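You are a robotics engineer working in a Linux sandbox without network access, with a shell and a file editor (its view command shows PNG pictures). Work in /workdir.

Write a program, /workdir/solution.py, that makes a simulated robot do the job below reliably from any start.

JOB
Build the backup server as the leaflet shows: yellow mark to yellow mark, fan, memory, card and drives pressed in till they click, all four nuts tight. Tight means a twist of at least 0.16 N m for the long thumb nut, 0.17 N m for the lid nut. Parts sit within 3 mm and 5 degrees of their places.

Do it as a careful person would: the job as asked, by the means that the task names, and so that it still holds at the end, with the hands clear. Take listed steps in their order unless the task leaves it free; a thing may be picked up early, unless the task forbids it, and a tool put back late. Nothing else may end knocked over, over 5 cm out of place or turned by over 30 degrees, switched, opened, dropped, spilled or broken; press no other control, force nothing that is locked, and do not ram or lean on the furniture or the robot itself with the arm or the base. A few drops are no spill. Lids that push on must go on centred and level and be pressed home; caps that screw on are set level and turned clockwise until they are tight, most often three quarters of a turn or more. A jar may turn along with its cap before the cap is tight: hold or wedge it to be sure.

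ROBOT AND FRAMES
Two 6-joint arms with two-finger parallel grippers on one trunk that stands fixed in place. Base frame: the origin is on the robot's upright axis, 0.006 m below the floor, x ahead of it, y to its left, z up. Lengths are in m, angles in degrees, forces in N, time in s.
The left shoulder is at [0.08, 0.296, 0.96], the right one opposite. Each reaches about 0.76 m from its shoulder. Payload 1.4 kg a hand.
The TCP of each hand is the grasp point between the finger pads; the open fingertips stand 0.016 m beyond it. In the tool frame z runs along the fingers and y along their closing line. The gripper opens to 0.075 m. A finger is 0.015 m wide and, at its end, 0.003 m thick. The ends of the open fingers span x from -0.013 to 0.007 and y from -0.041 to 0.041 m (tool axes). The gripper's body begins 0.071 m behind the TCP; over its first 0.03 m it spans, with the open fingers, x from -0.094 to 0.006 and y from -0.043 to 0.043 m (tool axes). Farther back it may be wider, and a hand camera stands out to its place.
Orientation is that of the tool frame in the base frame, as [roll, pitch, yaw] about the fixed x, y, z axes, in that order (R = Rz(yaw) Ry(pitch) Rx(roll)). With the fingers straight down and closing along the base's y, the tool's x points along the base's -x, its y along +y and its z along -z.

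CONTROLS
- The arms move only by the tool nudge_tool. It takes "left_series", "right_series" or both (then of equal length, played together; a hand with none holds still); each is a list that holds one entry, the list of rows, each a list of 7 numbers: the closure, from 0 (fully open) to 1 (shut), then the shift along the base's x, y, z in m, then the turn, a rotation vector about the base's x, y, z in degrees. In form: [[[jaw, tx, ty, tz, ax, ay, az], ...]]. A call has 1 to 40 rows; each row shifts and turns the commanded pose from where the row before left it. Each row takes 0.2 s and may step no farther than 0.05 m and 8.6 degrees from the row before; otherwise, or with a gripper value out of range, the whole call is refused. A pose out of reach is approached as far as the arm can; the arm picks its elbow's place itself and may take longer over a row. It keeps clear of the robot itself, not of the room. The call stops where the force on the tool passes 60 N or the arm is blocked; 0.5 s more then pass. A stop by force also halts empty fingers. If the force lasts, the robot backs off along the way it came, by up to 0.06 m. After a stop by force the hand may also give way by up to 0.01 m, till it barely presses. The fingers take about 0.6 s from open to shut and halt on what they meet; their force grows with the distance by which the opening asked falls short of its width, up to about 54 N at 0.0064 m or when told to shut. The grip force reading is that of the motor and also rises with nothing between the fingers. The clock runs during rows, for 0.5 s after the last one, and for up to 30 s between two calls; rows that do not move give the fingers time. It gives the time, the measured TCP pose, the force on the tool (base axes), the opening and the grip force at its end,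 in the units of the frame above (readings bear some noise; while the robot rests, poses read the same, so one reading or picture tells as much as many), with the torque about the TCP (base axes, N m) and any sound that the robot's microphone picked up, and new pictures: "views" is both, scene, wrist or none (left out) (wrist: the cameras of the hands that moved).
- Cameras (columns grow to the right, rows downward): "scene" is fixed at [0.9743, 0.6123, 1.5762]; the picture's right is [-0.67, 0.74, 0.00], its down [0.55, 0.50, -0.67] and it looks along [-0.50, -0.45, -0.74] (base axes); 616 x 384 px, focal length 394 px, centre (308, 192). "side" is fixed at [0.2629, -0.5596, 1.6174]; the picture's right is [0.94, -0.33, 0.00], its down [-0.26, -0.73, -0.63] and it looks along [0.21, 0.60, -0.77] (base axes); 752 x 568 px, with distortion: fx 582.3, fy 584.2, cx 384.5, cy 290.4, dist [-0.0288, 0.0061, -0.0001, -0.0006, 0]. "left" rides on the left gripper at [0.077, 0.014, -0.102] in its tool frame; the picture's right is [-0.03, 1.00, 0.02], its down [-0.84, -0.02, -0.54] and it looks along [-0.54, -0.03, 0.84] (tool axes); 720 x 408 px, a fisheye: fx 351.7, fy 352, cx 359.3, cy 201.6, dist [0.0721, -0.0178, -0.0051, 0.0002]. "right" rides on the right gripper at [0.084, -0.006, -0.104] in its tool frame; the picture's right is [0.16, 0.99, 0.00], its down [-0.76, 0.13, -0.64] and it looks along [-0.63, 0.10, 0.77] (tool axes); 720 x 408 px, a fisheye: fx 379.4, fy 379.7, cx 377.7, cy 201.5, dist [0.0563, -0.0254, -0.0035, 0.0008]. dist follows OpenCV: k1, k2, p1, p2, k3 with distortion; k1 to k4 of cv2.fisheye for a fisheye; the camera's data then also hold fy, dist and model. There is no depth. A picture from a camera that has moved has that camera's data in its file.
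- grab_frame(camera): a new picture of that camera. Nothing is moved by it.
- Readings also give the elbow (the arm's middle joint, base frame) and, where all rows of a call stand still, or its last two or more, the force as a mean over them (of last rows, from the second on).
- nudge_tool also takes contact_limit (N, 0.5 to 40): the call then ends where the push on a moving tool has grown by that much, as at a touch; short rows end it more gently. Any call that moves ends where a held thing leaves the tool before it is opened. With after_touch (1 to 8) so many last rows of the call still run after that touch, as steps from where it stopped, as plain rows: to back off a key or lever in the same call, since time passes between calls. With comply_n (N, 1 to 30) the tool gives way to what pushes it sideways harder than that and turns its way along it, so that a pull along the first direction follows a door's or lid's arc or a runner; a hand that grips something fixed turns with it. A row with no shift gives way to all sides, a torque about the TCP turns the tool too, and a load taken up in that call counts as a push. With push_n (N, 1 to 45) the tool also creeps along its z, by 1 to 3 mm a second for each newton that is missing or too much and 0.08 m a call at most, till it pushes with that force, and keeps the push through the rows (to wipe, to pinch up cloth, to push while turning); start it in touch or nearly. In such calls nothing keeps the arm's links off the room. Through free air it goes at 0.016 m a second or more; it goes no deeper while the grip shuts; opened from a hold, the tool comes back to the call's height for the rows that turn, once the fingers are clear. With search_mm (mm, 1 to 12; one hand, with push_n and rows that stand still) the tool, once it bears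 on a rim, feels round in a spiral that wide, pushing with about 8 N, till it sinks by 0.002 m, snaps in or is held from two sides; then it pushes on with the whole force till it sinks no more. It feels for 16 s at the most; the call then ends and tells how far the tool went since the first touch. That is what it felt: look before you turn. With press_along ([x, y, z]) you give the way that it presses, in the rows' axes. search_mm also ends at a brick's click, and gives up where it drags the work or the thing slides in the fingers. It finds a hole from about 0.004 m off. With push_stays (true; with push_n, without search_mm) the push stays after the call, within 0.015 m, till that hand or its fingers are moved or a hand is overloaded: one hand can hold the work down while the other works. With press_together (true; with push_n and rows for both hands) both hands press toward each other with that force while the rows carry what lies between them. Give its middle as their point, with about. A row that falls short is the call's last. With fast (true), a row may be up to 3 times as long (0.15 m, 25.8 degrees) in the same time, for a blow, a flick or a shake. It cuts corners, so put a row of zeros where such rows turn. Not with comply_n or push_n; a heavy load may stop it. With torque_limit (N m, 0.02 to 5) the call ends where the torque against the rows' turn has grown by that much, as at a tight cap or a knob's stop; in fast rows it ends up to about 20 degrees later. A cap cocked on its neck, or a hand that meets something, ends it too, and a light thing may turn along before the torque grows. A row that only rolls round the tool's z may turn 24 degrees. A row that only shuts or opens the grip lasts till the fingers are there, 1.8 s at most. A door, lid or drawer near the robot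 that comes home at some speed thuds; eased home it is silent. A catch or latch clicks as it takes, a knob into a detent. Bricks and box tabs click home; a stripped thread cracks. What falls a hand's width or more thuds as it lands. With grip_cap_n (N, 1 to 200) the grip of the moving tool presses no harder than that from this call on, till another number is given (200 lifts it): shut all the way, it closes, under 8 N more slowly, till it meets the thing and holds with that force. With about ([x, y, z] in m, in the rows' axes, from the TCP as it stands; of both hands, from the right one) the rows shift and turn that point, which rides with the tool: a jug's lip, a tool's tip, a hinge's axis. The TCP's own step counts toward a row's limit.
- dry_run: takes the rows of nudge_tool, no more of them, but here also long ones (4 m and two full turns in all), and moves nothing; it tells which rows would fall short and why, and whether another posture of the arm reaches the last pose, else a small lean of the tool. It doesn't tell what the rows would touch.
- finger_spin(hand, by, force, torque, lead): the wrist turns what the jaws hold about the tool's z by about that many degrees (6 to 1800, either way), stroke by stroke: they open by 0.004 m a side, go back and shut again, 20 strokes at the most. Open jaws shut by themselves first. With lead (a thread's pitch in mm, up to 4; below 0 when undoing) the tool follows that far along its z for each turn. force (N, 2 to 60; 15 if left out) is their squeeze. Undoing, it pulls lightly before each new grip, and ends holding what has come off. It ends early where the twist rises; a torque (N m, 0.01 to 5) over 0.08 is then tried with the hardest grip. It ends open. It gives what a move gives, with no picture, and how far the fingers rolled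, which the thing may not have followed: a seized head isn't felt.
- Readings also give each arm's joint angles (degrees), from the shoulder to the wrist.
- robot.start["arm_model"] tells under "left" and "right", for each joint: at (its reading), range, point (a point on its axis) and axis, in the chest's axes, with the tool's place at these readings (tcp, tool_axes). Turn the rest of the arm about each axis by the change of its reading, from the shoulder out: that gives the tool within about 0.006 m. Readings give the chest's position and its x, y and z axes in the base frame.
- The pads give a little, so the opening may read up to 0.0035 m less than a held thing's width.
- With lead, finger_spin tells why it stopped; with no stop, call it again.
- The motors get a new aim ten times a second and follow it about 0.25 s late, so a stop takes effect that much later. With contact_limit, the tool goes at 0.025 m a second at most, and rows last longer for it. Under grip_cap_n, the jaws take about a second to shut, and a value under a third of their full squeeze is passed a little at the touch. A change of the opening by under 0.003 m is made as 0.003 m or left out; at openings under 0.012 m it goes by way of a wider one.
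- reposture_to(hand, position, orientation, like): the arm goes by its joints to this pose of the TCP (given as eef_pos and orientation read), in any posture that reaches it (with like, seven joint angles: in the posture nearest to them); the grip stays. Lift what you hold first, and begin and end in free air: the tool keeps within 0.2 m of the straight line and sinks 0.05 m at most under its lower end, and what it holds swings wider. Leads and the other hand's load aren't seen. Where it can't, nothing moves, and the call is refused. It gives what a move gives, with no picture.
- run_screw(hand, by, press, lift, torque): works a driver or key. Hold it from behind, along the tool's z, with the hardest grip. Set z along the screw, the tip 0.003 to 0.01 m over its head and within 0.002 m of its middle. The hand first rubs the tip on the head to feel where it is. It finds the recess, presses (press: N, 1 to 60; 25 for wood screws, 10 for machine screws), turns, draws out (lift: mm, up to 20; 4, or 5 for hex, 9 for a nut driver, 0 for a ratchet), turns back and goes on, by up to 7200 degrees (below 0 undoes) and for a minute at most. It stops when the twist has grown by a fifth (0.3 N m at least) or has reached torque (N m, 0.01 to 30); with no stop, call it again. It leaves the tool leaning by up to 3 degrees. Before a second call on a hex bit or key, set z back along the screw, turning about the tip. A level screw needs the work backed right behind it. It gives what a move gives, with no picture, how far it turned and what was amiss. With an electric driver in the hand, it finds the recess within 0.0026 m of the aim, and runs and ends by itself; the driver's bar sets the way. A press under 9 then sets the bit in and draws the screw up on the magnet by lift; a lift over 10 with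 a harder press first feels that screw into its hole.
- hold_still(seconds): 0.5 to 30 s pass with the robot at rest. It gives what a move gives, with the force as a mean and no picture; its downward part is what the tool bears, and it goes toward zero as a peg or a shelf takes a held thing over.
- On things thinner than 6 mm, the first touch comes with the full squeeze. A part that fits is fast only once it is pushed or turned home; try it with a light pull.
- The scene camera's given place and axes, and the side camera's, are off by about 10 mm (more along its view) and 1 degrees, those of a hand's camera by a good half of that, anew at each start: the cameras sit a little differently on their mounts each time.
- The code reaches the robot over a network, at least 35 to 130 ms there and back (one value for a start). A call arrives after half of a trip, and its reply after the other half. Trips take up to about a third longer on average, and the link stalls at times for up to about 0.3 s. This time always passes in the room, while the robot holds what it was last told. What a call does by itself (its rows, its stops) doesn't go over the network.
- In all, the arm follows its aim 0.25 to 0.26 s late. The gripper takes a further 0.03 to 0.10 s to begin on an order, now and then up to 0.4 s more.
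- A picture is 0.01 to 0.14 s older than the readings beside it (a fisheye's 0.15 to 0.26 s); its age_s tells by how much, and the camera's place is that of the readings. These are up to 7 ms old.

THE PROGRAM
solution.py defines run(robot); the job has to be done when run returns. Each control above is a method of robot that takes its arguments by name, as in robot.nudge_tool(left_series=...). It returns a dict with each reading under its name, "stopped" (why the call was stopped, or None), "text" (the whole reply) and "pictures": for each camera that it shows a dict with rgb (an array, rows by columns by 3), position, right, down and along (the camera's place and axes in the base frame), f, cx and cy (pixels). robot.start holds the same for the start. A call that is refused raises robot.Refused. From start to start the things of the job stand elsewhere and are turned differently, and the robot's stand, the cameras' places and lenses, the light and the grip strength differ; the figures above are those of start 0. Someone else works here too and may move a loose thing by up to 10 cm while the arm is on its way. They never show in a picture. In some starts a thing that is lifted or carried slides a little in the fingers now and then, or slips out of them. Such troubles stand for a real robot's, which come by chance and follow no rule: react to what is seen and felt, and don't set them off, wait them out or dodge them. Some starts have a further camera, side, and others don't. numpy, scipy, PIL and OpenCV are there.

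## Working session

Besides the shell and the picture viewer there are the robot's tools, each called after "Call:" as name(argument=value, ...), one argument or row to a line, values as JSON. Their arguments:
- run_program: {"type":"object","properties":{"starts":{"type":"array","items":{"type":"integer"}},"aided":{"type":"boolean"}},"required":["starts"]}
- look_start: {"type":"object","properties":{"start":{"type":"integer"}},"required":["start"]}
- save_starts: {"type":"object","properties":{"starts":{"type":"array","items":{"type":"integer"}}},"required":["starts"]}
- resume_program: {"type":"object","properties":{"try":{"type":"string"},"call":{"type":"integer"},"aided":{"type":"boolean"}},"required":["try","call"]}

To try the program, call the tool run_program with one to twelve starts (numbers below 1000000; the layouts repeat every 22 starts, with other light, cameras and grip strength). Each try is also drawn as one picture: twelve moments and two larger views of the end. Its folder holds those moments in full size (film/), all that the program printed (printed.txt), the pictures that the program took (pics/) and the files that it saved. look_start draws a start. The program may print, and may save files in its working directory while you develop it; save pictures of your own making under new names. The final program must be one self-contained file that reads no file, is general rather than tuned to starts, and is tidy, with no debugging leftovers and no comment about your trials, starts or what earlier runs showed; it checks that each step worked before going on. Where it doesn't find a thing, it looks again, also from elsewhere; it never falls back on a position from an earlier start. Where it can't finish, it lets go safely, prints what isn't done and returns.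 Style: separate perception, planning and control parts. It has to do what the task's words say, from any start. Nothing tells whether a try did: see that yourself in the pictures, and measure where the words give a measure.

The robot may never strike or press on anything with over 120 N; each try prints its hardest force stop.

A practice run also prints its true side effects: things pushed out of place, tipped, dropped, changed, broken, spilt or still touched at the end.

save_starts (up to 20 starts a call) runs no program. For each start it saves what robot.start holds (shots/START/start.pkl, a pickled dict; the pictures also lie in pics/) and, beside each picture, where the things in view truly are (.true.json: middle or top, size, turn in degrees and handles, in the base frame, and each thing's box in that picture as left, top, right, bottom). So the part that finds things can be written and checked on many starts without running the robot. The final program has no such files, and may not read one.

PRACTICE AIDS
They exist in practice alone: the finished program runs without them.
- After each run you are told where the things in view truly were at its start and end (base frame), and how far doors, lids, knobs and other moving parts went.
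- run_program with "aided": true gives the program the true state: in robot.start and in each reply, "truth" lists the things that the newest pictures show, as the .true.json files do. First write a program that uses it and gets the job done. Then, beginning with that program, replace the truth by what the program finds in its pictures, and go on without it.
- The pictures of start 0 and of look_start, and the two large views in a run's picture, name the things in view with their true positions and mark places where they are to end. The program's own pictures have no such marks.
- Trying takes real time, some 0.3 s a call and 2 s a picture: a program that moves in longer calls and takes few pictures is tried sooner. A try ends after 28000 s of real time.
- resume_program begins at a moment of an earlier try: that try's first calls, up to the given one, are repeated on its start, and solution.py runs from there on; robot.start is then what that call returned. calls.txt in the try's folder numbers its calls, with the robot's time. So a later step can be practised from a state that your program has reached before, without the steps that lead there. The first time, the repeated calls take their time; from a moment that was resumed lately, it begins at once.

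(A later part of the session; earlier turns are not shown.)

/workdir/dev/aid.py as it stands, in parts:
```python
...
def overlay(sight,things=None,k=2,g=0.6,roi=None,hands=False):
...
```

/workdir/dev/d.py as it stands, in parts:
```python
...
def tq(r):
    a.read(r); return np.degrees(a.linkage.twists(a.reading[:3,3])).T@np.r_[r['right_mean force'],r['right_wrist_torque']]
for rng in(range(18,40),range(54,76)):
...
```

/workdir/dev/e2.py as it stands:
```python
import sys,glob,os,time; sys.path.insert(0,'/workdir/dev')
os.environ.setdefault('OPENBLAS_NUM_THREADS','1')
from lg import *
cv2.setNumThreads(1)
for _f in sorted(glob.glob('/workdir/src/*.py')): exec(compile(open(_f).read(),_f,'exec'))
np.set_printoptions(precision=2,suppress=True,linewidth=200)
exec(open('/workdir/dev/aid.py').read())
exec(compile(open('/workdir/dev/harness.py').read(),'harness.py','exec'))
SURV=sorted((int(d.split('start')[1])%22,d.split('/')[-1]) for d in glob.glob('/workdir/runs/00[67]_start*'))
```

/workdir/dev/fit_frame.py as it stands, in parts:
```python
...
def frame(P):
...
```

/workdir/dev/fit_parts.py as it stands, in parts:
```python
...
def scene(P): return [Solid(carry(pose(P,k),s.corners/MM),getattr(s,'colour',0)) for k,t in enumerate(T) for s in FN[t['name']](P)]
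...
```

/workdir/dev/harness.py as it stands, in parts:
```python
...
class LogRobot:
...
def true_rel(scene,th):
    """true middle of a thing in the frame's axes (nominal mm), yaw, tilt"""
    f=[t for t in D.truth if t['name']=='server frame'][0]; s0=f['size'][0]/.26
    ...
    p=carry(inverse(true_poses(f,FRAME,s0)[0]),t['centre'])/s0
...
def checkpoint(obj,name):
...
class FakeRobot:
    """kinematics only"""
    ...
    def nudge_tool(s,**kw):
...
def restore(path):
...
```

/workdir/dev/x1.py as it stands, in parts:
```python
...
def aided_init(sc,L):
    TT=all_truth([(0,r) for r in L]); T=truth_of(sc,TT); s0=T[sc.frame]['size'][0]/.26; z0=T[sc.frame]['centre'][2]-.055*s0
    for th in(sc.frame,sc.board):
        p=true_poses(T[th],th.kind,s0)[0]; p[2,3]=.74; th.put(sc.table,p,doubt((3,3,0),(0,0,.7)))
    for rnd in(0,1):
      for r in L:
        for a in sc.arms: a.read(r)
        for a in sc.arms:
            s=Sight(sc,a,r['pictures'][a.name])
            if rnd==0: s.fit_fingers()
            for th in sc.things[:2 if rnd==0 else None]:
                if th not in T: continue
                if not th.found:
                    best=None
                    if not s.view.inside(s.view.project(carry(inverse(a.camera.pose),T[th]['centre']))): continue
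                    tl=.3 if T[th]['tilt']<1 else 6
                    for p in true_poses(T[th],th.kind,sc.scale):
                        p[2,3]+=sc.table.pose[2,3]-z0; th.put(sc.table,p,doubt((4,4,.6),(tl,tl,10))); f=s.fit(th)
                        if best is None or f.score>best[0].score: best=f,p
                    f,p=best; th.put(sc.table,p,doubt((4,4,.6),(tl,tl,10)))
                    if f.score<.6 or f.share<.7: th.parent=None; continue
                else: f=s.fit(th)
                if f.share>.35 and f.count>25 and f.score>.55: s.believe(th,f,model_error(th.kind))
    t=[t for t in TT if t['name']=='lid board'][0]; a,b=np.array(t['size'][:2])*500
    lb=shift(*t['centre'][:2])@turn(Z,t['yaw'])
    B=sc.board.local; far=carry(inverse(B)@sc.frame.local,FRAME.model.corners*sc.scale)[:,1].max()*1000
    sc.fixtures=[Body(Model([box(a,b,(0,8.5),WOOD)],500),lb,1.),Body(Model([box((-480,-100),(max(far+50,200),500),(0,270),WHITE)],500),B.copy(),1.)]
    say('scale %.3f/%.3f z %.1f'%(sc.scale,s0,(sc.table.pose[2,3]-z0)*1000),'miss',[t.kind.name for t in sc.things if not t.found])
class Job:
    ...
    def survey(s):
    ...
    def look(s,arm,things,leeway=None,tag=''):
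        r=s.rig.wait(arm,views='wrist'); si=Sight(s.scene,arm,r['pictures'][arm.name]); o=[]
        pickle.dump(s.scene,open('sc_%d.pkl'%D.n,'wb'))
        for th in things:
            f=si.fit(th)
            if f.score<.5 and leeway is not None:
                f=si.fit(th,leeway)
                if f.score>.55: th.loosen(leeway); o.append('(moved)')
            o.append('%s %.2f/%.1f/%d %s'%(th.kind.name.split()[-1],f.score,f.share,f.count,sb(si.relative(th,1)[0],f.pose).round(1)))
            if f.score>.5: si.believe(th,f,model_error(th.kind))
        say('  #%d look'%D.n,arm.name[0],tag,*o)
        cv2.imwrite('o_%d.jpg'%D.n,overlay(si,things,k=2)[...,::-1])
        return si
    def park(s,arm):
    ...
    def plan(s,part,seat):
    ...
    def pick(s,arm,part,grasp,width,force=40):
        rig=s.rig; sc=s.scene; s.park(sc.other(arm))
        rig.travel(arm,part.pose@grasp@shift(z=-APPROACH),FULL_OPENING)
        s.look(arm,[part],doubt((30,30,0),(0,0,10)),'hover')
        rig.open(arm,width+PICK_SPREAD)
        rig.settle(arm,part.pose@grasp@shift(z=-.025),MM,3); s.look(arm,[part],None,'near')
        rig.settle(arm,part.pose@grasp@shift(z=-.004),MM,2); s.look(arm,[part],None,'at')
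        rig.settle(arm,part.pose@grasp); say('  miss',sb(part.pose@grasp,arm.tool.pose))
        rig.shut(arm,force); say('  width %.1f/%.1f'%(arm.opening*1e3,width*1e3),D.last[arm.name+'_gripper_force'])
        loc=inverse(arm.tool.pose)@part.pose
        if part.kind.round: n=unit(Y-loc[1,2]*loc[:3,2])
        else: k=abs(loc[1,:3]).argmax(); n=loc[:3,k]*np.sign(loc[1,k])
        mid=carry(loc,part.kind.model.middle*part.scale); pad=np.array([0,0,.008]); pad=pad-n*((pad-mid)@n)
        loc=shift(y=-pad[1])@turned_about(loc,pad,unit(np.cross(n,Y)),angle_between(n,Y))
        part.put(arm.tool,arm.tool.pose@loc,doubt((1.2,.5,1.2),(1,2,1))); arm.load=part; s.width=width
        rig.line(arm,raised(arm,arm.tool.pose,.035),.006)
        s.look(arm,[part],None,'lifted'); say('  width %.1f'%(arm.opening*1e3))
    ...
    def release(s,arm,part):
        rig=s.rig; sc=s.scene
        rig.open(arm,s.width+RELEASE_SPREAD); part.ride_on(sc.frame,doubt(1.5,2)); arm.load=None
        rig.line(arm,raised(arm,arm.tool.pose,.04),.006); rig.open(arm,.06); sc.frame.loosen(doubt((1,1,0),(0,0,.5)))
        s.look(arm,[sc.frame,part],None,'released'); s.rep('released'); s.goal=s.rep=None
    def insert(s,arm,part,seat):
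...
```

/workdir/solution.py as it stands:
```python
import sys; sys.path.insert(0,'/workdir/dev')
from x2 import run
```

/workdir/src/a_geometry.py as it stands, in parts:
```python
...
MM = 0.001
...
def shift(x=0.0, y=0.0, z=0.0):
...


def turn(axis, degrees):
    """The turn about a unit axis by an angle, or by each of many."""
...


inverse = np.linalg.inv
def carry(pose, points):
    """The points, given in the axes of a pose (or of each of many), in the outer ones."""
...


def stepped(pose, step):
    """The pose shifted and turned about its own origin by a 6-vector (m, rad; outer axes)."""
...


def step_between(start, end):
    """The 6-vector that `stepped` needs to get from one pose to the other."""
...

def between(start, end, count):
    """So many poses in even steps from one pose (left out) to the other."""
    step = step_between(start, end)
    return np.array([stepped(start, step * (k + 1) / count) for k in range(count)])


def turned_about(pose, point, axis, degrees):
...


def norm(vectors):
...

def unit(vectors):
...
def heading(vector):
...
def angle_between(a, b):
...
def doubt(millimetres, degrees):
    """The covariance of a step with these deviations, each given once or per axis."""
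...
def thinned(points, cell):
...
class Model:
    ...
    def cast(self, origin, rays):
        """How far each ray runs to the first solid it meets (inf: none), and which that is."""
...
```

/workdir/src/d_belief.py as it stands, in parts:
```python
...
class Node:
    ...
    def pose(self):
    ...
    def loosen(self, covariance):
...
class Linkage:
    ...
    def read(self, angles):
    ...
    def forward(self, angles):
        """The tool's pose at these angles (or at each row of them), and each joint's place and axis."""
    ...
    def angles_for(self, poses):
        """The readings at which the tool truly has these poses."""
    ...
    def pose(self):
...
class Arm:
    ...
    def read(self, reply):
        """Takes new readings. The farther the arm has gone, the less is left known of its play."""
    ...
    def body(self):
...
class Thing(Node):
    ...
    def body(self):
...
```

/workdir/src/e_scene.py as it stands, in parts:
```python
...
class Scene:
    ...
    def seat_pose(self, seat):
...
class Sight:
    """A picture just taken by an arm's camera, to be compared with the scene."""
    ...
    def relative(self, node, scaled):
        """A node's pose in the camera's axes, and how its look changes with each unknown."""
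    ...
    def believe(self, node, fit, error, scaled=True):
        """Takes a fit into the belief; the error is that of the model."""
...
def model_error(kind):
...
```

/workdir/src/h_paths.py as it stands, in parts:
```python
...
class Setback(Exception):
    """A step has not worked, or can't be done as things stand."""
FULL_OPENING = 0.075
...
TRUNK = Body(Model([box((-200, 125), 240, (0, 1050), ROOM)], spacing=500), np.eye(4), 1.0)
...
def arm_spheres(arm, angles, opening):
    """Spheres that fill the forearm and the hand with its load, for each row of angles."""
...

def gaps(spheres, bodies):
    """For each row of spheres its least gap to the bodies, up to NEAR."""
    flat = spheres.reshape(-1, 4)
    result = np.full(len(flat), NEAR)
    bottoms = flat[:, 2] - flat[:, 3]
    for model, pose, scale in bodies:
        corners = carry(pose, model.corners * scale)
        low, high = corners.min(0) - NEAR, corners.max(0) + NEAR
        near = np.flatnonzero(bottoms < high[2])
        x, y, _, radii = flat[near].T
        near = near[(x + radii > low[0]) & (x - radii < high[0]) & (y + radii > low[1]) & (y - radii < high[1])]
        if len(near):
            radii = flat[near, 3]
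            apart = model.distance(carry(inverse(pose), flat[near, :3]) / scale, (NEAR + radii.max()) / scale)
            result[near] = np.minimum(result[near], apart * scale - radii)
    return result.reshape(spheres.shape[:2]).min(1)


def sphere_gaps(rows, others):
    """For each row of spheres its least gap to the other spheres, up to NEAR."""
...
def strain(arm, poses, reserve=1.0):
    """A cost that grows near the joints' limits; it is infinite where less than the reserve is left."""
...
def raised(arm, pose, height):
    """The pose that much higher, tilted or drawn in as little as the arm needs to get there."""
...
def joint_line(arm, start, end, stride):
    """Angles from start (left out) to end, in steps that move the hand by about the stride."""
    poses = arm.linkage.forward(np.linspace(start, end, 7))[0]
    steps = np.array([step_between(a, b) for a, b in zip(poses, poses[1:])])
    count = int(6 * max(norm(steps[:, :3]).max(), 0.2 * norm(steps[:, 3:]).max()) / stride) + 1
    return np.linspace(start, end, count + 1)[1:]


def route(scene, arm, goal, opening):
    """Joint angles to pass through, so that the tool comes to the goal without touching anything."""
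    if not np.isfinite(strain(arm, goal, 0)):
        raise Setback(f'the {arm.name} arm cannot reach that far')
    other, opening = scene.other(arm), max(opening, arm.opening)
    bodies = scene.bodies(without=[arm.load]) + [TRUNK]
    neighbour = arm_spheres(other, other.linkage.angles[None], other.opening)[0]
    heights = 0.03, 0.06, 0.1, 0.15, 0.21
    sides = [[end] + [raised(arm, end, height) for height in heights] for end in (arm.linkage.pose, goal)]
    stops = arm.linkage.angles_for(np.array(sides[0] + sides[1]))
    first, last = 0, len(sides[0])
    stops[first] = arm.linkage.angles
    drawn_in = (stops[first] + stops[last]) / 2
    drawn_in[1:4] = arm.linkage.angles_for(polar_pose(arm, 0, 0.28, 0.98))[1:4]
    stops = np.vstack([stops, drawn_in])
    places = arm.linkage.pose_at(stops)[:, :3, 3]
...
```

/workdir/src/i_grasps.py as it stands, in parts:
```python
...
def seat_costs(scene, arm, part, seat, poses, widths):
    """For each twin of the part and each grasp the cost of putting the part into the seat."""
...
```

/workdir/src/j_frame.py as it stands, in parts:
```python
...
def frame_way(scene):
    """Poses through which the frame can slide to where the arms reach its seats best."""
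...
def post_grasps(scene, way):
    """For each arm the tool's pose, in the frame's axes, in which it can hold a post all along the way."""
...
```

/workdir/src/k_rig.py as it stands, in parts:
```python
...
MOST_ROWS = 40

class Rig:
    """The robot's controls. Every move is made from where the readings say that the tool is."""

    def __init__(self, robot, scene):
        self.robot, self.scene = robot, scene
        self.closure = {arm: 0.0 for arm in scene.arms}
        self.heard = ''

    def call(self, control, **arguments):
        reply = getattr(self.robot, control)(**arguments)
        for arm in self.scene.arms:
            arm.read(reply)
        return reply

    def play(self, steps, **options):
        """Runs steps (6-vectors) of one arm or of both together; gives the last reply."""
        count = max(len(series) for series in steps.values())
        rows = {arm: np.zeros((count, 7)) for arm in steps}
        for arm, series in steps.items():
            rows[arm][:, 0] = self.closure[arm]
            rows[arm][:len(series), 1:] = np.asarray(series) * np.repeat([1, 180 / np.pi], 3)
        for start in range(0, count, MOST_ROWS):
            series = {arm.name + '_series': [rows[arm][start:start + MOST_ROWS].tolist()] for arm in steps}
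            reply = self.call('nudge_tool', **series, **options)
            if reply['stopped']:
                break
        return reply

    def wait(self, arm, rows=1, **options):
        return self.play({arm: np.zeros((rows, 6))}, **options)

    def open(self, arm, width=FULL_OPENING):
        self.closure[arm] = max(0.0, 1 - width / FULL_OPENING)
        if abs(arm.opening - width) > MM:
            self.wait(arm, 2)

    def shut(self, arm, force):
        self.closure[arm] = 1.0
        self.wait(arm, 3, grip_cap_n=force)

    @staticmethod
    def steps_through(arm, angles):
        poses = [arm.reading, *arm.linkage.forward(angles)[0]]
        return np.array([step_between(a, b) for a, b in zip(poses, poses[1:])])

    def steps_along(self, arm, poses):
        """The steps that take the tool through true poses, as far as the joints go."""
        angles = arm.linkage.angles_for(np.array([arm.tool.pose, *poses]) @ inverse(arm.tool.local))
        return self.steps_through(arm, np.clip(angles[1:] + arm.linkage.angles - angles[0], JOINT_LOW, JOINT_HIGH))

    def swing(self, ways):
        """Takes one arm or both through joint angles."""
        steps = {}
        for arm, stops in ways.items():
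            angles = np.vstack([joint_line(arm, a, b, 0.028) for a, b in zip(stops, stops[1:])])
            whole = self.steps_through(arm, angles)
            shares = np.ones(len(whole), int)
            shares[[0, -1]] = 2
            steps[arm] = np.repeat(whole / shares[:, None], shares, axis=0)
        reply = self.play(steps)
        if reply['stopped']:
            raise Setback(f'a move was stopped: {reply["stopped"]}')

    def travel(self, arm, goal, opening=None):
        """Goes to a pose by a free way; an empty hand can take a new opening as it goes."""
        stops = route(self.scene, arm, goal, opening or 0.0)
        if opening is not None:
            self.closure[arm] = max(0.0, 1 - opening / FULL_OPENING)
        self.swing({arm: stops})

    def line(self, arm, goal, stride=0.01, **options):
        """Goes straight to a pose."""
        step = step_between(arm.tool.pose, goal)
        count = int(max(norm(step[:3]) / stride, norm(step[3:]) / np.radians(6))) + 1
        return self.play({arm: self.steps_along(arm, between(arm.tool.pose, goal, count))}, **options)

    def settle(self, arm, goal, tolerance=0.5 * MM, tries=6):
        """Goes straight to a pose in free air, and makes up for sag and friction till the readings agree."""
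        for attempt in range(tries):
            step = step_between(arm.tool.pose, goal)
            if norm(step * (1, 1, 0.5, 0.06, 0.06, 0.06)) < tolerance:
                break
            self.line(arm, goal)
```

```bash
cd /workdir; python - <<'E'
p='src/k_rig.py'; s=open(p).read()
a=s.index('class Rig')
s=s[:a]+'''class Rig:
    """The robot's controls. Poses given to it are true ones; it allows for what the readings are off by."""

    def __init__(self, robot, scene):
        self.robot, self.scene = robot, scene
        self.closure = {arm: 0.0 for arm in scene.arms}
        self.aim = {}
        self.clicks = 0

    def play(self, steps, **options):
        """Runs steps (6-vectors) of one arm or of both together; gives the last reply."""
        rows = np.zeros((len(steps), max(len(series) for series in steps.values()), 6))
        for own, series in zip(rows, steps.values()):
            own[:len(series)] = np.asarray(series) * np.repeat([1, 180 / np.pi], 3)
        longest = 2.9 if options.get('fast') else 0.95
        shares = (np.maximum(norm(rows[..., :3]) / 0.05, norm(rows[..., 3:]) / 8.6).max(0) / longest).astype(int) + 1
        rows = np.repeat(rows / shares[:, None], shares, axis=1)
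        for batch in np.array_split(rows, 1 + (shares.sum() - 1) // MOST_ROWS, axis=1):
            series = {arm.name + '_series': [np.insert(own, 0, self.closure[arm], axis=1).tolist()]
                      for arm, own in zip(steps, batch)}
            reply = self.robot.nudge_tool(**series, **options)
            for arm in self.scene.arms:
                arm.read(reply)
            self.clicks += any('heard' in line and 'click' in line for line in reply['text'].splitlines())
            if reply['stopped']:
                break
        return reply

    def wait(self, arms, rows=1, **options):
        return self.play({arm: np.zeros((rows, 6)) for arm in arms}, **options)

    def open(self, arm, width=FULL_OPENING):
        self.closure[arm] = max(0.0, 1 - width / FULL_OPENING)
        if abs(arm.opening - width) > MM:
            self.wait([arm], 2)

    def shut(self, arm, force):
        self.closure[arm] = 1.0
        self.wait([arm], 3, grip_cap_n=force)

    @staticmethod
    def readings_for(arm, poses):
        """What the tool's pose reads when it truly has these poses."""
        angles = arm.linkage.angles_for(np.array([arm.tool.pose, *poses]) @ inverse(arm.tool.local))
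        return arm.linkage.forward(np.clip(angles[1:] + arm.linkage.angles - angles[0], JOINT_LOW, JOINT_HIGH))[0]

    def swing(self, ways):
        """Takes one arm or both through joint angles."""
        steps = {}
        for arm, stops in ways.items():
            angles = np.vstack([joint_line(arm, a, b, 0.028) for a, b in zip(stops, stops[1:])])
            whole = steps_through([arm.reading, *arm.linkage.forward(angles)[0]])
            shares = np.ones(len(whole), int)
            shares[[0, -1]] = 2
            steps[arm] = np.repeat(whole / shares[:, None], shares, axis=0)
            self.aim.pop(arm, None)
        reply = self.play(steps)
        if reply['stopped']:
            raise Setback(f'a move was stopped: {reply["stopped"]}')

    def travel(self, arm, goal, opening=None):
        """Goes to a pose by a free way; an empty hand can take a new opening as it goes."""
        stops = route(self.scene, arm, goal, opening or 0.0)
        if opening is not None:
            self.closure[arm] = max(0.0, 1 - opening / FULL_OPENING)
        self.swing({arm: stops})

    def lead(self, paths, stride=0.01, **options):
        """Takes the aims of one arm or both through poses. A tool that is held up presses toward its aim."""
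        steps = {}
        for arm, poses in paths.items():
            readings = self.readings_for(arm, poses)
            steps[arm] = steps_through([self.aim.get(arm, arm.reading), *readings])
            self.aim[arm] = readings[-1]
        lengths = np.max([norm(series * np.repeat([1, 0.1], 3)) for series in steps.values()], 0)
        shares = (lengths / stride).astype(int) + 1
        return self.play({arm: np.repeat(series / shares[:, None], shares, axis=0) for arm, series in steps.items()}, **options)

    def settle(self, arm, goal, tolerance=0.5 * MM, tries=6):
        """Goes straight to a pose in free air, and makes up for sag and friction till the readings agree."""
        for _ in range(tries):
            if norm(step_between(arm.tool.pose, goal) * (1, 1, 0.5, 0.06, 0.06, 0.06)) > tolerance:
                self.lead({arm: [goal]})
            self.aim.pop(arm, None)
'''
open(p,'w').write(s)
p='src/a_geometry.py'; s=open(p).read()
s=s.replace('''def between(start''','''def steps_through(poses):
    return np.array([step_between(a, b) for a, b in zip(poses, poses[1:])])


def between(start''')
open(p,'w').write(s)
p='src/h_paths.py'; s=open(p).read()
s=s.replace('''    poses = arm.linkage.forward(np.linspace(start, end, 7))[0]
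    steps = np.array([step_between(a, b) for a, b in zip(poses, poses[1:])])
''','''    steps = steps_through(arm.linkage.forward(np.linspace(start, end, 7))[0])
''')
s=s.replace('''def gaps(spheres''','''def taken_by(arm):
    """Spheres that fill an arm as it stands, with the room that the other one has to leave it."""
    return arm_spheres(arm, arm.linkage.angles[None], arm.opening)[0] + (0, 0, 0, 0.025)


def gaps(spheres''')
s=s.replace('''    other, opening = scene.other(arm), max(opening, arm.opening)
''','''    neighbour, opening = taken_by(scene.other(arm)), max(opening, arm.opening)
''').replace('''    neighbour = arm_spheres(other, other.linkage.angles[None], other.opening)[0]
''','')
s+='''

def vantages(scene, arm, points, elevations, distances):
    """Tool poses, best first, from which the arm's camera sees the points, and from another side than the other's."""
    other, middle = scene.other(arm), points.mean(0)
    bearings = turn(Z, np.arange(0, 360, 20))[:, None] @ turn(Y, 90 + np.array(elevations)) @ turn(Z, -90)
    eyes = (shift(*middle) @ bearings.reshape(-1, 1, 4, 4) @ np.array([shift(z=-d) for d in distances])).reshape(-1, 4, 4)
    bodies, seen = scene.bodies(without=[arm.load]), 0.0
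    for point in points:
        blockers = [body._replace(pose=shift(*-point) @ body.pose) for body in bodies + [other.body()]]
        seen = seen + np.isinf(cast(blockers, unit(eyes[:, :3, 3] - point))[0]) / len(points)
    alike = eyes[:, :3, 2] @ unit(middle - other.camera.pose[:3, 3])
    costs = 2 * np.square(alike) - 2 * np.log(seen + 0.05) + 15 * norm(eyes[:, :3, 3] - middle)
    tools = eyes[:, None] @ turn(Z, np.arange(0, 360, 30)) @ turn(X, -13) @ inverse(arm.camera.local)
    costs, tools = (costs[:, None] + 0.5 * strain(arm, tools)).ravel(), tools.reshape(-1, 4, 4)
    neighbour = taken_by(other) + (0, 0, -0.015, 0.005)
    order = np.argsort(costs)[:np.isfinite(costs).sum()]
    for batch in np.array_split(order, 1 + len(order) // 40):
        spheres = arm_spheres(arm, arm.linkage.angles_for(tools[batch]), FULL_OPENING)
        for index in np.flatnonzero(gaps(spheres, bodies + [TRUNK]) > 0.02):
            if sphere_gaps(spheres[index][None], neighbour)[0] > 0.02:
                yield tools[batch[index]]
'''
open(p,'w').write(s)
E
cat > dev/x3.py <<'E'
from x1 import *
import x1
class J3(Job):
    def look(s,arms,things,leeway=None,tag=''):
        arms=arms if isinstance(arms,list) else [arms]
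        r=s.rig.wait(arms,views='wrist'); pickle.dump(s.scene,open('sc_%d.pkl'%D.n,'wb'))
        for arm in arms:
            if not r['pictures']: return
            si=Sight(s.scene,arm,r['pictures'][arm.name]); o=[]
            for th in things:
                f=si.fit(th)
                if f.score<.5 and leeway is not None:
                    f=si.fit(th,leeway)
                    if f.score>.55: th.loosen(leeway); o.append('(moved)')
                o.append('%s %.2f/%.1f/%d %s'%(th.kind.name.split()[-1],f.score,f.share,f.count,sb(si.relative(th,1)[0],f.pose).round(1)))
                if f.score>.45: si.believe(th,f,model_error(th.kind))
            say('  #%d look'%D.n,arm.name[0],tag,*o)
            cv2.imwrite('o_%d%s.jpg'%(D.n,arm.name[0]),overlay(si,things,k=2)[...,::-1])
    def drag(s):
        sc=s.scene; rig=s.rig; fr=sc.frame; way=frame_way(sc); say('way',*[np.r_[p[:2,3],heading(p[:,0])] for p in way])
        G=post_grasps(sc,way)
        for a in sc.arms: s.park(a)
        for a,g in G.items():
            rig.travel(a,shift(z=.03)@fr.pose@g@shift(z=-APPROACH),.04); s.look(a,[fr])
        for a,g in G.items(): rig.settle(a,fr.pose@g,MM,4)
        for a in G: rig.shut(a,25)
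        P=[p for a,b in zip(way,way[1:]) for p in between(a,b,int(norm(step_between(a,b)*(1,1,1,0,0,.15))/.008)+1)]
        rig.lead({a:[p@inverse(way[0])@a.tool.pose for p in P] for a in G})
        fr.put(sc.table,shift(z=fr.pose[2,3]-way[-1][2,3])@way[-1],doubt((10,10,0),(0,0,3)))
        rig.lead({a:[a.tool.pose] for a in G})
        for a in G: rig.open(a,.04)
        for a in G: rig.lead({a:[raised(a,a.tool.pose,.07)]}); s.look(a,[fr])
        for a in sc.arms: s.park(a); s.look(a,[fr,sc.board])
    def pick(s,arm,part,grasp,width,force=40):
        rig=s.rig; sc=s.scene; s.park(sc.other(arm))
        rig.travel(arm,part.pose@grasp@shift(z=-APPROACH),FULL_OPENING)
        s.look(arm,[part],doubt((30,30,0),(0,0,10)),'hover')
        rig.open(arm,width+PICK_SPREAD)
        rig.settle(arm,part.pose@grasp@shift(z=-.03),MM,3); s.look(arm,[part],None,'near')
        rig.settle(arm,part.pose@grasp@shift(z=-.004),MM,2); s.look(arm,[part],None,'at')
        rig.settle(arm,part.pose@grasp); say('  miss',sb(part.pose@grasp,arm.tool.pose))
        rig.shut(arm,200); say('  width %.1f/%.1f'%(arm.opening*1e3,width*1e3),D.last[arm.name+'_gripper_force'])
        loc=inverse(arm.tool.pose)@part.pose
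        if part.kind.round: n=unit(Y-loc[1,2]*loc[:3,2])
        else: k=abs(loc[1,:3]).argmax(); n=loc[:3,k]*np.sign(loc[1,k])
        mid=carry(loc,part.kind.model.middle*part.scale); pad=np.array([0,0,.008]); pad=pad-n*((pad-mid)@n)
        loc=shift(y=-pad[1])@turned_about(loc,pad,unit(np.cross(n,Y)),angle_between(n,Y))
        part.put(arm.tool,arm.tool.pose@loc,doubt((1.5,.5,1.5),(2,2,1))); arm.load=part; s.width=width
        rig.lead({arm:[raised(arm,arm.tool.pose,.035)]},.006)
        s.look(arm,[part],None,'lifted'); say('  width %.1f'%(arm.opening*1e3))
        if arm.opening<.003: arm.load=None; part.parent=None; raise Setback('empty')
    def over(s,arm,part,seat):
        rig=s.rig; sc=s.scene; ob=sc.other(arm)
        c=seat_costs(sc,arm,part,seat,inverse(part.local)[None],np.array([s.width]))[:,0]; s.tw=tw=part.kind.twins[c.argmin()]
        s.ctx=arm,part,seat; d=seat.depth*sc.scale
        rig.travel(arm,s.goal(d+18)); part.loosen(doubt((.5,0,.5),(0,1,0)))
        k=part.kind.model.skin; k=thinned(k[k[:,2]<MM],part.kind.model.radius/2); k=k+unit(k*(1,1,0))*MM-Z*MM
        for n,v in zip(range(5),vantages(sc,ob,carry(shift(z=(d+5)*MM)@s.home(),k*sc.scale),(25,37,50),(.17,.21,.26,.32))):
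            try: rig.travel(ob,v,FULL_OPENING); break
            except Setback as e: say('  vantage',e)
        e=carry(inverse(sc.seat_pose(seat)),ob.camera.pose[:3,3]); say('  vantage az %.0f el %.0f d %.2f'%(heading(e),90-angle_between(e,Z),norm(e)))
        s.look([ob,arm],[sc.frame,part],doubt((15,15,0),(0,0,5)),'over')
        rig.settle(arm,s.goal(d+8),MM,3); s.look([ob,arm],[sc.frame,part],None,'ready'); s.rep('ready')
    def home(s): return s.scene.seat_pose(s.ctx[2])@s.tw
    def goal(s,h): return shift(z=h*MM)@s.home()@inverse(s.ctx[1].local)
    def rep(s,tag):
        arm,part,seat=s.ctx; F=inverse(s.scene.frame.pose)
        say('  >>',tag,'#%d'%D.n,'est',sb(F@s.home(),F@part.pose).round(1),'true',(true_rel(s.scene,part)-np.r_[seat.place,0,0]).round(1),'F',arm.force,'w %.1f'%(arm.opening*1e3))
    def rub(s,need,err=(0,0,0),tilt=0,legs=24,over=4):
        arm,part,seat=s.ctx; rig=s.rig; sc=s.scene; rad=norm(part.kind.model.corners[:,:2]).max()
        home=stepped(s.home(),np.r_[err[0]*MM,err[1]*MM,0,0,0,err[2]*MM/rad])@turn(Y if part.kind is MEMORY else X,tilt)
        W=np.array([1,1,rad*(not part.kind.round)+1e-9])
        def tool(p,z): return stepped(home,np.r_[p[0],p[1],z,0,0,p[2]/rad])@inverse(part.local)
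        def where(): o=step_between(home,part.pose); return o[[0,1,5]]*W,o[2]
        top=(seat.depth*sc.scale+6)*MM+rad*np.radians(abs(tilt))
        rig.settle(arm,tool(np.zeros(3),top+3*MM),.7*MM,3)
        p,z=where(); lag=1.5*MM; k=0; log=[]; sinking=True; target=np.zeros(3); touched=False
        for n in range(60):
            if sinking:
                if not touched and z>top-3*MM: rig.aim.pop(arm,None)
                target=p if touched else 0*p; push=0*p
            else:
                touched=True; k+=1
                if k>legs: break
                a=np.radians(153*k); target=min(.8+.12*k,2.5)*MM*np.array([np.cos(a),np.sin(a),.6*np.sin(1.9*k)*(not part.kind.round)])
                way=unit(target-p); push=lag*way*(1,1,.5)
            rig.lead({arm:[tool(target+push,z-over*MM)]},.004)
            z0=z; p,z=where()
            if not sinking: lag=np.clip(lag+.6*(target-p)@way,0,8*MM)
            sinking=z0-z>1.2*MM; log.append(np.r_[p,z,lag]*1000)
            if z<need*MM: break
        say('  rub',np.array(err),'tilt',tilt,'legs',k,'z %.1f/%.1f'%(z*1e3,need),'at',(p*1e3+err).round(1),'lag %.1f'%(lag*1e3),'#%d'%D.n)
        with open('rub.txt','a') as f: print('#%d'%D.n,part.kind.name,err,tilt,'\n',np.array(log).round(1).T,file=f)
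        rig.lead({arm:[tool(p,z-4*MM)]},.004)
        return z<need*MM
    def lift(s):
        arm,part,seat=s.ctx; rig=s.rig; sc=s.scene; d=seat.depth*sc.scale
        rig.lead({arm:[shift(z=s.goal(d+12)[2,3]-arm.tool.pose[2,3])@arm.tool.pose]},.004)
        part.loosen(doubt((.3,.1,.3),(1,1,.2))); sc.frame.loosen(doubt((.3,.3,0),(0,0,.1)))
        s.look(sc.arms,[sc.frame,part],doubt(3,5),'again')
    def unload(s,arm):
        rig=s.rig; z=arm.tool.pose.copy()
        for k in range(14):
            say('     unload',sb(z,arm.tool.pose).round(1),arm.force)
            if arm.force[2]<3.5: break
            rig.play({arm:[[0,0,min(.03,(arm.force[2]-2)*.0012),0,0,0]]})
        rig.aim.pop(arm,None)
    def screw(s,arm,part,seat):
        rig=s.rig; sc=s.scene; s.park(sc.other(arm)); base=inverse(part.local)
        for k in range(12):
            c=sc.seat_pose(seat)[:3,3]; P=[turned_about(arm.tool.pose,c,Z,-a) for a in range(0,240,8)]
            ok=np.isfinite(strain(arm,np.array(P),.5)); n=len(ok) if ok.all() else ok.argmin(); out=[]; z0=arm.tool.pose[2,3]; tight=False
            for j in range(1,n,5):
                Q=[shift(z=-2*MM)@p for p in P[j:min(j+5,n)]]; r=rig.lead({arm:Q},.03)
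                m=sb(arm.tool.pose,Q[-1]); out.append((m[5],r[arm.name+'_wrist_torque'][2],norm(m[:2])))
            say('  stroke',k,'deg',8*(n-1),'z %.1f'%((arm.tool.pose[2,3]-c[2])*1e3),'lag',np.array(out).T[0].round(1) if out else '','T',np.array(out).T[1] if out else '','xy',np.array(out).T[2].round(1) if out else '')
            rig.wait([arm],views='wrist'); t=true_rel(sc,part)-np.r_[seat.place,0,0]; say('     true',t.round(1),'tool yaw %.0f'%heading(arm.tool.pose[:,0]))
            rig.lead({arm:[shift(z=arm.tool.pose[2,3]-z0)@P[n-1]]}); rig.open(arm,s.width+.012)
            z=sc.seat_pose(seat)@shift(z=t[2]*MM)@base; h=z[2,3]-P[0][2,3]
            P=[shift(z=h)@turned_about(P[n-1],c,Z,a) for a in range(0,240,8)]; ok=np.isfinite(strain(arm,np.array(P),.4)); n=len(ok) if ok[1:].all() else ok[1:].argmin()
            rig.lead({arm:P[:n]},.03); rig.settle(arm,P[n-1],.7*MM,3); rig.shut(arm,[8,8,8,8,8,8,8,12,18,27,40,200][k])
    def insert(s,arm,part,seat):
        rig=s.rig; sc=s.scene; K=part.kind; d=seat.depth*sc.scale
        if K is PROCESSOR: s.rub(-5,legs=0,over=3)
        else:
            need={SINK:d-5,THUMB_NUT:d-3,FAN:d-1.8,MEMORY:d-2.5,CARD:d-2.5,DRIVE:d-9,LID:3,LID_NUT:d-2.5}[K]
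            T=[((0,0,0),0),((1,1,.5),0),((-1.2,.5,-.7),0),((.3,-1.5,0),0)]
            if K in(MEMORY,CARD,DRIVE): T+=[((1,-1,.8),2.5),((-1,-1,-.8),-2.5)]
            for e,tl in T:
                c=rig.clicks; s.rub(need,e,tl)
                if rig.clicks>c: break
                if e==(0,0,0): s.look(sc.arms,[],None,'rubbed'); s.rep('rubbed')
                s.lift()
            else:
                for k in range(2):
                    if s.rub(need) or k: break
                    s.lift()
            s.rub2(); s.look(sc.arms,[sc.frame,part],None,'in'); s.rep('in'); checkpoint(s,'in%d'%SEATS.index(seat))
            if K in(FAN,MEMORY,CARD,DRIVE):
                c=rig.clicks
                for f in(8,15,25,35,45):
                    rig.wait([arm],8,push_n=f,press_along=[0,0,-1],push_stays=True,views='wrist'); s.rep('push %d'%f)
                    if rig.clicks>c: break
                s.unload(arm)
            if K.round: s.screw(arm,part,seat)
        s.release(arm,part)
    def rub2(s):
        arm,part,seat=s.ctx
        for k in range(14):
            z=arm.tool.pose[2,3]; s.rig.lead({arm:[shift(z=z-.005-s.goal(0)[2,3])@s.goal(0)]},.004)
            if z-arm.tool.pose[2,3]<.0005: break
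    def release(s,arm,part):
        rig=s.rig; sc=s.scene; rig.lead({arm:[arm.tool.pose]})
        rig.open(arm,s.width+RELEASE_SPREAD); part.put(sc.frame,s.home(),doubt((1,1,2),2)); arm.load=None
        rig.lead({arm:[raised(arm,arm.tool.pose,.04)]},.006); rig.open(arm,.06); sc.frame.loosen(doubt((1,1,0),(0,0,.5)))
        s.look(sc.arms,[sc.frame,part],None,'released'); s.rep('released')
    def build(s,ks):
        for k in ks:
            part,seat=s.scene.parts[k],SEATS[k]
            if not part.found: continue
            try:
                arm,g,w=s.plan(part,seat); s.pick(arm,part,g,w)
            except Setback as e: say('SKIP',part.kind.name,e); continue
            s.over(arm,part,seat); checkpoint(s,'ov%d'%k); s.insert(arm,part,seat); checkpoint(s,'p%d'%k)
@guarded
def run(robot):
    j=J3(robot); j.survey(); checkpoint(j,'survey'); j.drag(); checkpoint(j,'drag'); j.build([0,1,2,4,5,7,8,10,11])
E
cat > dev/t4.py <<'E'
from x3 import *
import x3
x3.say=lambda *a:None if a[0].startswith('  ') and 'vant' not in a[0] else print(*a); x3.checkpoint=lambda *a:print('t',D.t,'calls',D.n,'cpu',time.process_time()) if a[1][0]=='p' else 0
j=restore(sys.argv[1]+'/ck_survey*'); os.chdir('/tmp'); j.__class__=J3; j.rig=Rig(LogRobot(FakeRobot(j.scene)),j.scene)
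x3.true_rel=lambda *a:np.r_[j.ctx[2].place,0,0]
j.drag(); j.build([0,1,2,4,5,7,8,10,11])
E
cd dev; time python t4.py 009_start33 2>&1 | tail -40
```

```text
way [  0.53  -0.   -83.27] [  0.53  -0.   -83.27] [  0.38  -0.01 -83.27]
  vantage az -176 el 26 d 0.26
t 86.40000000000032 calls 49 cpu 3.143869181
  vantage az 163 el 52 d 0.34
t 174.59999999999926 calls 123 cpu 3.834503005
  vantage az -177 el 39 d 0.33
t 504.7999999999903 calls 329 cpu 4.736620843
  vantage az -156 el 26 d 0.32
t 595.2000000000008 calls 403 cpu 5.397594009
  vantage az -156 el 39 d 0.32
t 702.6000000000149 calls 494 cpu 5.979487084
  vantage az 143 el 39 d 0.27
t 813.8000000000299 calls 585 cpu 6.472774173
SKIP backup drive no plan
  vantage az -33 el 38 d 0.34
t 907.8000000000421 calls 665 cpu 7.032961896
  vantage az -157 el 40 d 0.22
t 1091.8000000000611 calls 809 cpu 7.836161812
real	0m8.121s
user	0m7.801s
sys	0m0.136s
```

```bash
cd /workdir; sed -i 's/from x2 import/from x3 import/' solution.py; cat solution.py
```

```text
import sys; sys.path.insert(0,'/workdir/dev')
from x3 import run
```

Call:
run_program(
  starts=[30,33,37],
  aided=true,
)

```text
start 30: the program ran to its end; ended at 2252 s after 1810 calls; force stops 0; side effects: none; picture: runs/011_start30/film.png
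truly, at the start (base frame, m): server frame middle [0.573, 0.031, 0.788], turned 92.0 degrees; processor middle [0.413, -0.171, 0.75], turned -29.0 degrees; heat sink middle [0.36, -0.387, 0.749], turned -160.0 degrees; server lid middle [0.515, 0.296, 0.755], turned -178.0 degrees; long thumb nut middle [0.441, -0.352, 0.761], turned -92.0 degrees; long thumb nut middle [0.528, -0.323, 0.761], turned 12.0 degrees; processor fan middle [0.403, -0.258, 0.747], turned -73.0 degrees; memory module middle [0.475, -0.221, 0.756], turned -97.0 degrees; memory module middle [0.516, -0.226, 0.756], turned -97.0 degrees; network card middle [0.556, -0.23, 0.768], turned 173.0 degrees; backup drive middle [0.599, -0.237, 0.775], turned -7.0 degrees; backup drive middle [0.642, -0.242, 0.775], turned -7.0 degrees; lid nut middle [0.409, 0.101, 0.74], turned -36.0 degrees; lid nut middle [0.423, -0.062, 0.74], turned 116.0 degrees; lid board middle [0.498, 0.3, 0.735], turned -90.0 degrees; server parts board middle [0.51, -0.262, 0.745], turned -97.0 degrees
truly, at the end (base frame, m): server frame middle [0.384, 0.036, 0.788], turned 88.0 degrees; processor middle [0.385, 0.017, 0.754], turned 89.0 degrees; heat sink middle [0.382, 0.014, 0.769], turned -92.0 degrees; server lid middle [0.385, 0.035, 0.86], turned 87.0 degrees; long thumb nut middle [0.384, 0.061, 0.784], turned 25.0 degrees; long thumb nut middle [0.52, -0.324, 0.761], turned 10.0 degrees; processor fan middle [0.381, 0.016, 0.788], turned -1.0 degrees; memory module middle [0.286, 0.021, 0.742], turned 93.0 degrees; memory module middle [0.507, -0.226, 0.756], turned -99.0 degrees; network card middle [0.368, -0.09, 0.749], turned -88.0 degrees; backup drive middle [0.386, 0.111, 0.78], turned -91.0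 degrees; backup drive middle [0.637, -0.247, 0.775], turned -9.0 degrees; lid nut middle [0.657, 0.065, 0.077], turned -106.0 degrees; server parts board middle [0.504, -0.262, 0.745], turned -99.0 degrees; lid board middle [0.498, 0.3, 0.735], turned -90.0 degrees; server leaflet middle [0.811, -0.014, 0.863], turned -88.0 degrees
truly, parts that move: door lever turns from 0 (shut) to 40 (open) degrees: -0 at the start, -0 to -0 on the way, -0 at the end

start 33: the program ran to its end; ended at 1605 s after 1218 calls; force stops 1, the hardest at 65 N; side effects: sv drive1 is still touched; sv frame hangs over the edge; picture: runs/011_start33/film.png
truly, at the start (base frame, m): server frame middle [0.539, -0.005, 0.801], turned -84.0 degrees; processor middle [0.417, -0.193, 0.766], turned -7.0 degrees; heat sink middle [0.557, -0.435, 0.76], turned 180.0 degrees; server lid middle [0.559, 0.246, 0.771], turned -173.0 degrees; long thumb nut middle [0.458, -0.366, 0.776], turned -62.0 degrees; long thumb nut middle [0.542, -0.348, 0.776], turned -150.0 degrees; processor fan middle [0.41, -0.434, 0.756], turned -93.0 degrees; memory module middle [0.477, -0.238, 0.772], turned -93.0 degrees; memory module middle [0.515, -0.24, 0.772], turned -93.0 degrees; network card middle [0.553, -0.241, 0.782], turned 177.0 degrees; backup drive middle [0.593, -0.245, 0.789], turned -3.0 degrees; backup drive middle [0.633, -0.247, 0.789], turned -3.0 degrees; lid nut middle [0.357, 0.135, 0.757], turned 153.0 degrees; lid nut middle [0.365, 0.268, 0.757], turned -61.0 degrees; lid board middle [0.546, 0.259, 0.752], turned -82.0 degrees; server parts board middle [0.514, -0.273, 0.762], turned -93.0 degrees
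truly, at the end (base frame, m): server frame middle [0.353, 0.011, 0.801], turned -99.0 degrees; processor middle [0.358, 0.029, 0.768], turned 96.0 degrees; heat sink middle [0.356, 0.028, 0.782], turned -99.0 degrees; server lid middle [0.559, 0.246, 0.771], turned -173.0 degrees; long thumb nut middle [0.349, -0.012, 0.793], turned 76.0 degrees; long thumb nut middle [0.478, -0.341, 0.764], turned -110.0 degrees; processor fan middle [0.356, 0.028, 0.797], turned -10.0 degrees; memory module middle [0.438, -0.241, 0.772], turned -94.0 degrees; memory module middle [0.444, 0.012, 0.758], turned -101.0 degrees; network card middle [0.388, 0.151, 0.759], turned -99.0 degrees; backup drive middle [0.555, -0.25, 0.789], turned -4.0 degrees; backup drive middle [0.587, -0.252, 0.822], turned -4.0 degrees; lid nut middle [0.35, 0.192, 0.757], turned 159.0 degrees; lid nut middle [0.365, 0.268, 0.757], turned -61.0 degrees; server parts board middle [0.475, -0.278, 0.762], turned -94.0 degrees; server leaflet middle [0.833, 0.021, 0.881], turned -97.0 degrees
truly, parts that move: door lever turns from 0 (shut) to 40 (open) degrees: -0 at the start, -0 to -0 on the way, -0 at the end
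~~~~~~~~^^^^^^^^^^^^^^^^^^
  File "/workdir/src/k_rig.py", line 72, in travel
    stops = route(self.scene, arm, goal, opening or 0.0)
  File "/workdir/src/h_paths.py", line 143, in route
    raise Setback(f'the {arm.name} arm cannot reach that far')
sol.Setback: the right arm cannot reach that far

start 37: the program ran to its end; ended at 1615 s after 1337 calls; force stops 1, the hardest at 60 N; side effects: the hand isn't clear of sv top0; picture: runs/011_start37/film.png
truly, at the start (base frame, m): server frame middle [0.533, 0.004, 0.797], turned -84.0 degrees; processor middle [0.4, -0.238, 0.762], turned -153.0 degrees; heat sink middle [0.353, -0.378, 0.763], turned 172.0 degrees; server lid middle [0.494, 0.282, 0.768], turned -169.0 degrees; long thumb nut middle [0.462, -0.373, 0.772], turned -149.0 degrees; long thumb nut middle [0.542, -0.378, 0.772], turned -95.0 degrees; processor fan middle [0.52, -0.452, 0.756], turned -133.0 degrees; memory module middle [0.466, -0.28, 0.768], turned -86.0 degrees; memory module middle [0.504, -0.277, 0.768], turned -86.0 degrees; network card middle [0.542, -0.273, 0.779], turned -176.0 degrees; backup drive middle [0.583, -0.271, 0.786], turned 4.0 degrees; backup drive middle [0.639, -0.244, 0.786], turned 4.0 degrees; lid nut middle [0.342, 0.081, 0.753], turned 162.0 degrees; lid nut middle [0.318, 0.31, 0.762], turned -98.0 degrees; lid board middle [0.464, 0.271, 0.749], turned -82.0 degrees; server parts board middle [0.507, -0.31, 0.758], turned -86.0 degrees
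truly, at the end (base frame, m): server frame middle [0.39, -0.052, 0.797], turned -87.0 degrees; processor middle [0.389, -0.033, 0.764], turned -87.0 degrees; heat sink middle [0.389, -0.033, 0.778], turned -87.0 degrees; server lid middle [0.39, -0.053, 0.851], turned 93.0 degrees; long thumb nut middle [0.392, -0.075, 0.79], turned 7.0 degrees; long thumb nut middle [0.535, -0.379, 0.772], turned -95.0 degrees; processor fan middle [0.389, -0.034, 0.794], turned -87.0 degrees; memory module middle [0.434, -0.027, 0.767], turned -88.0 degrees; memory module middle [0.499, -0.278, 0.768], turned -85.0 degrees; network card middle [0.407, 0.093, 0.753], turned -93.0 degrees; backup drive middle [0.394, -0.121, 0.79], turned -87.0 degrees; backup drive middle [0.632, -0.245, 0.786], turned 5.0 degrees; lid nut middle [0.309, 0.077, 0.755], turned 125.0 degrees; lid nut middle [0.318, 0.31, 0.762], turned -98.0 degrees; lid board middle [0.464, 0.271, 0.749], turned -82.0 degrees; door lever middle [0.025, 0.712, 1.025], turned to -0.0 degrees (shut 0.0, open 40.0)
truly, parts that move: door lever turns from 0 (shut) to 40 (open) degrees: -0 at the start, -0 to -0 on the way, -0 at the end
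```

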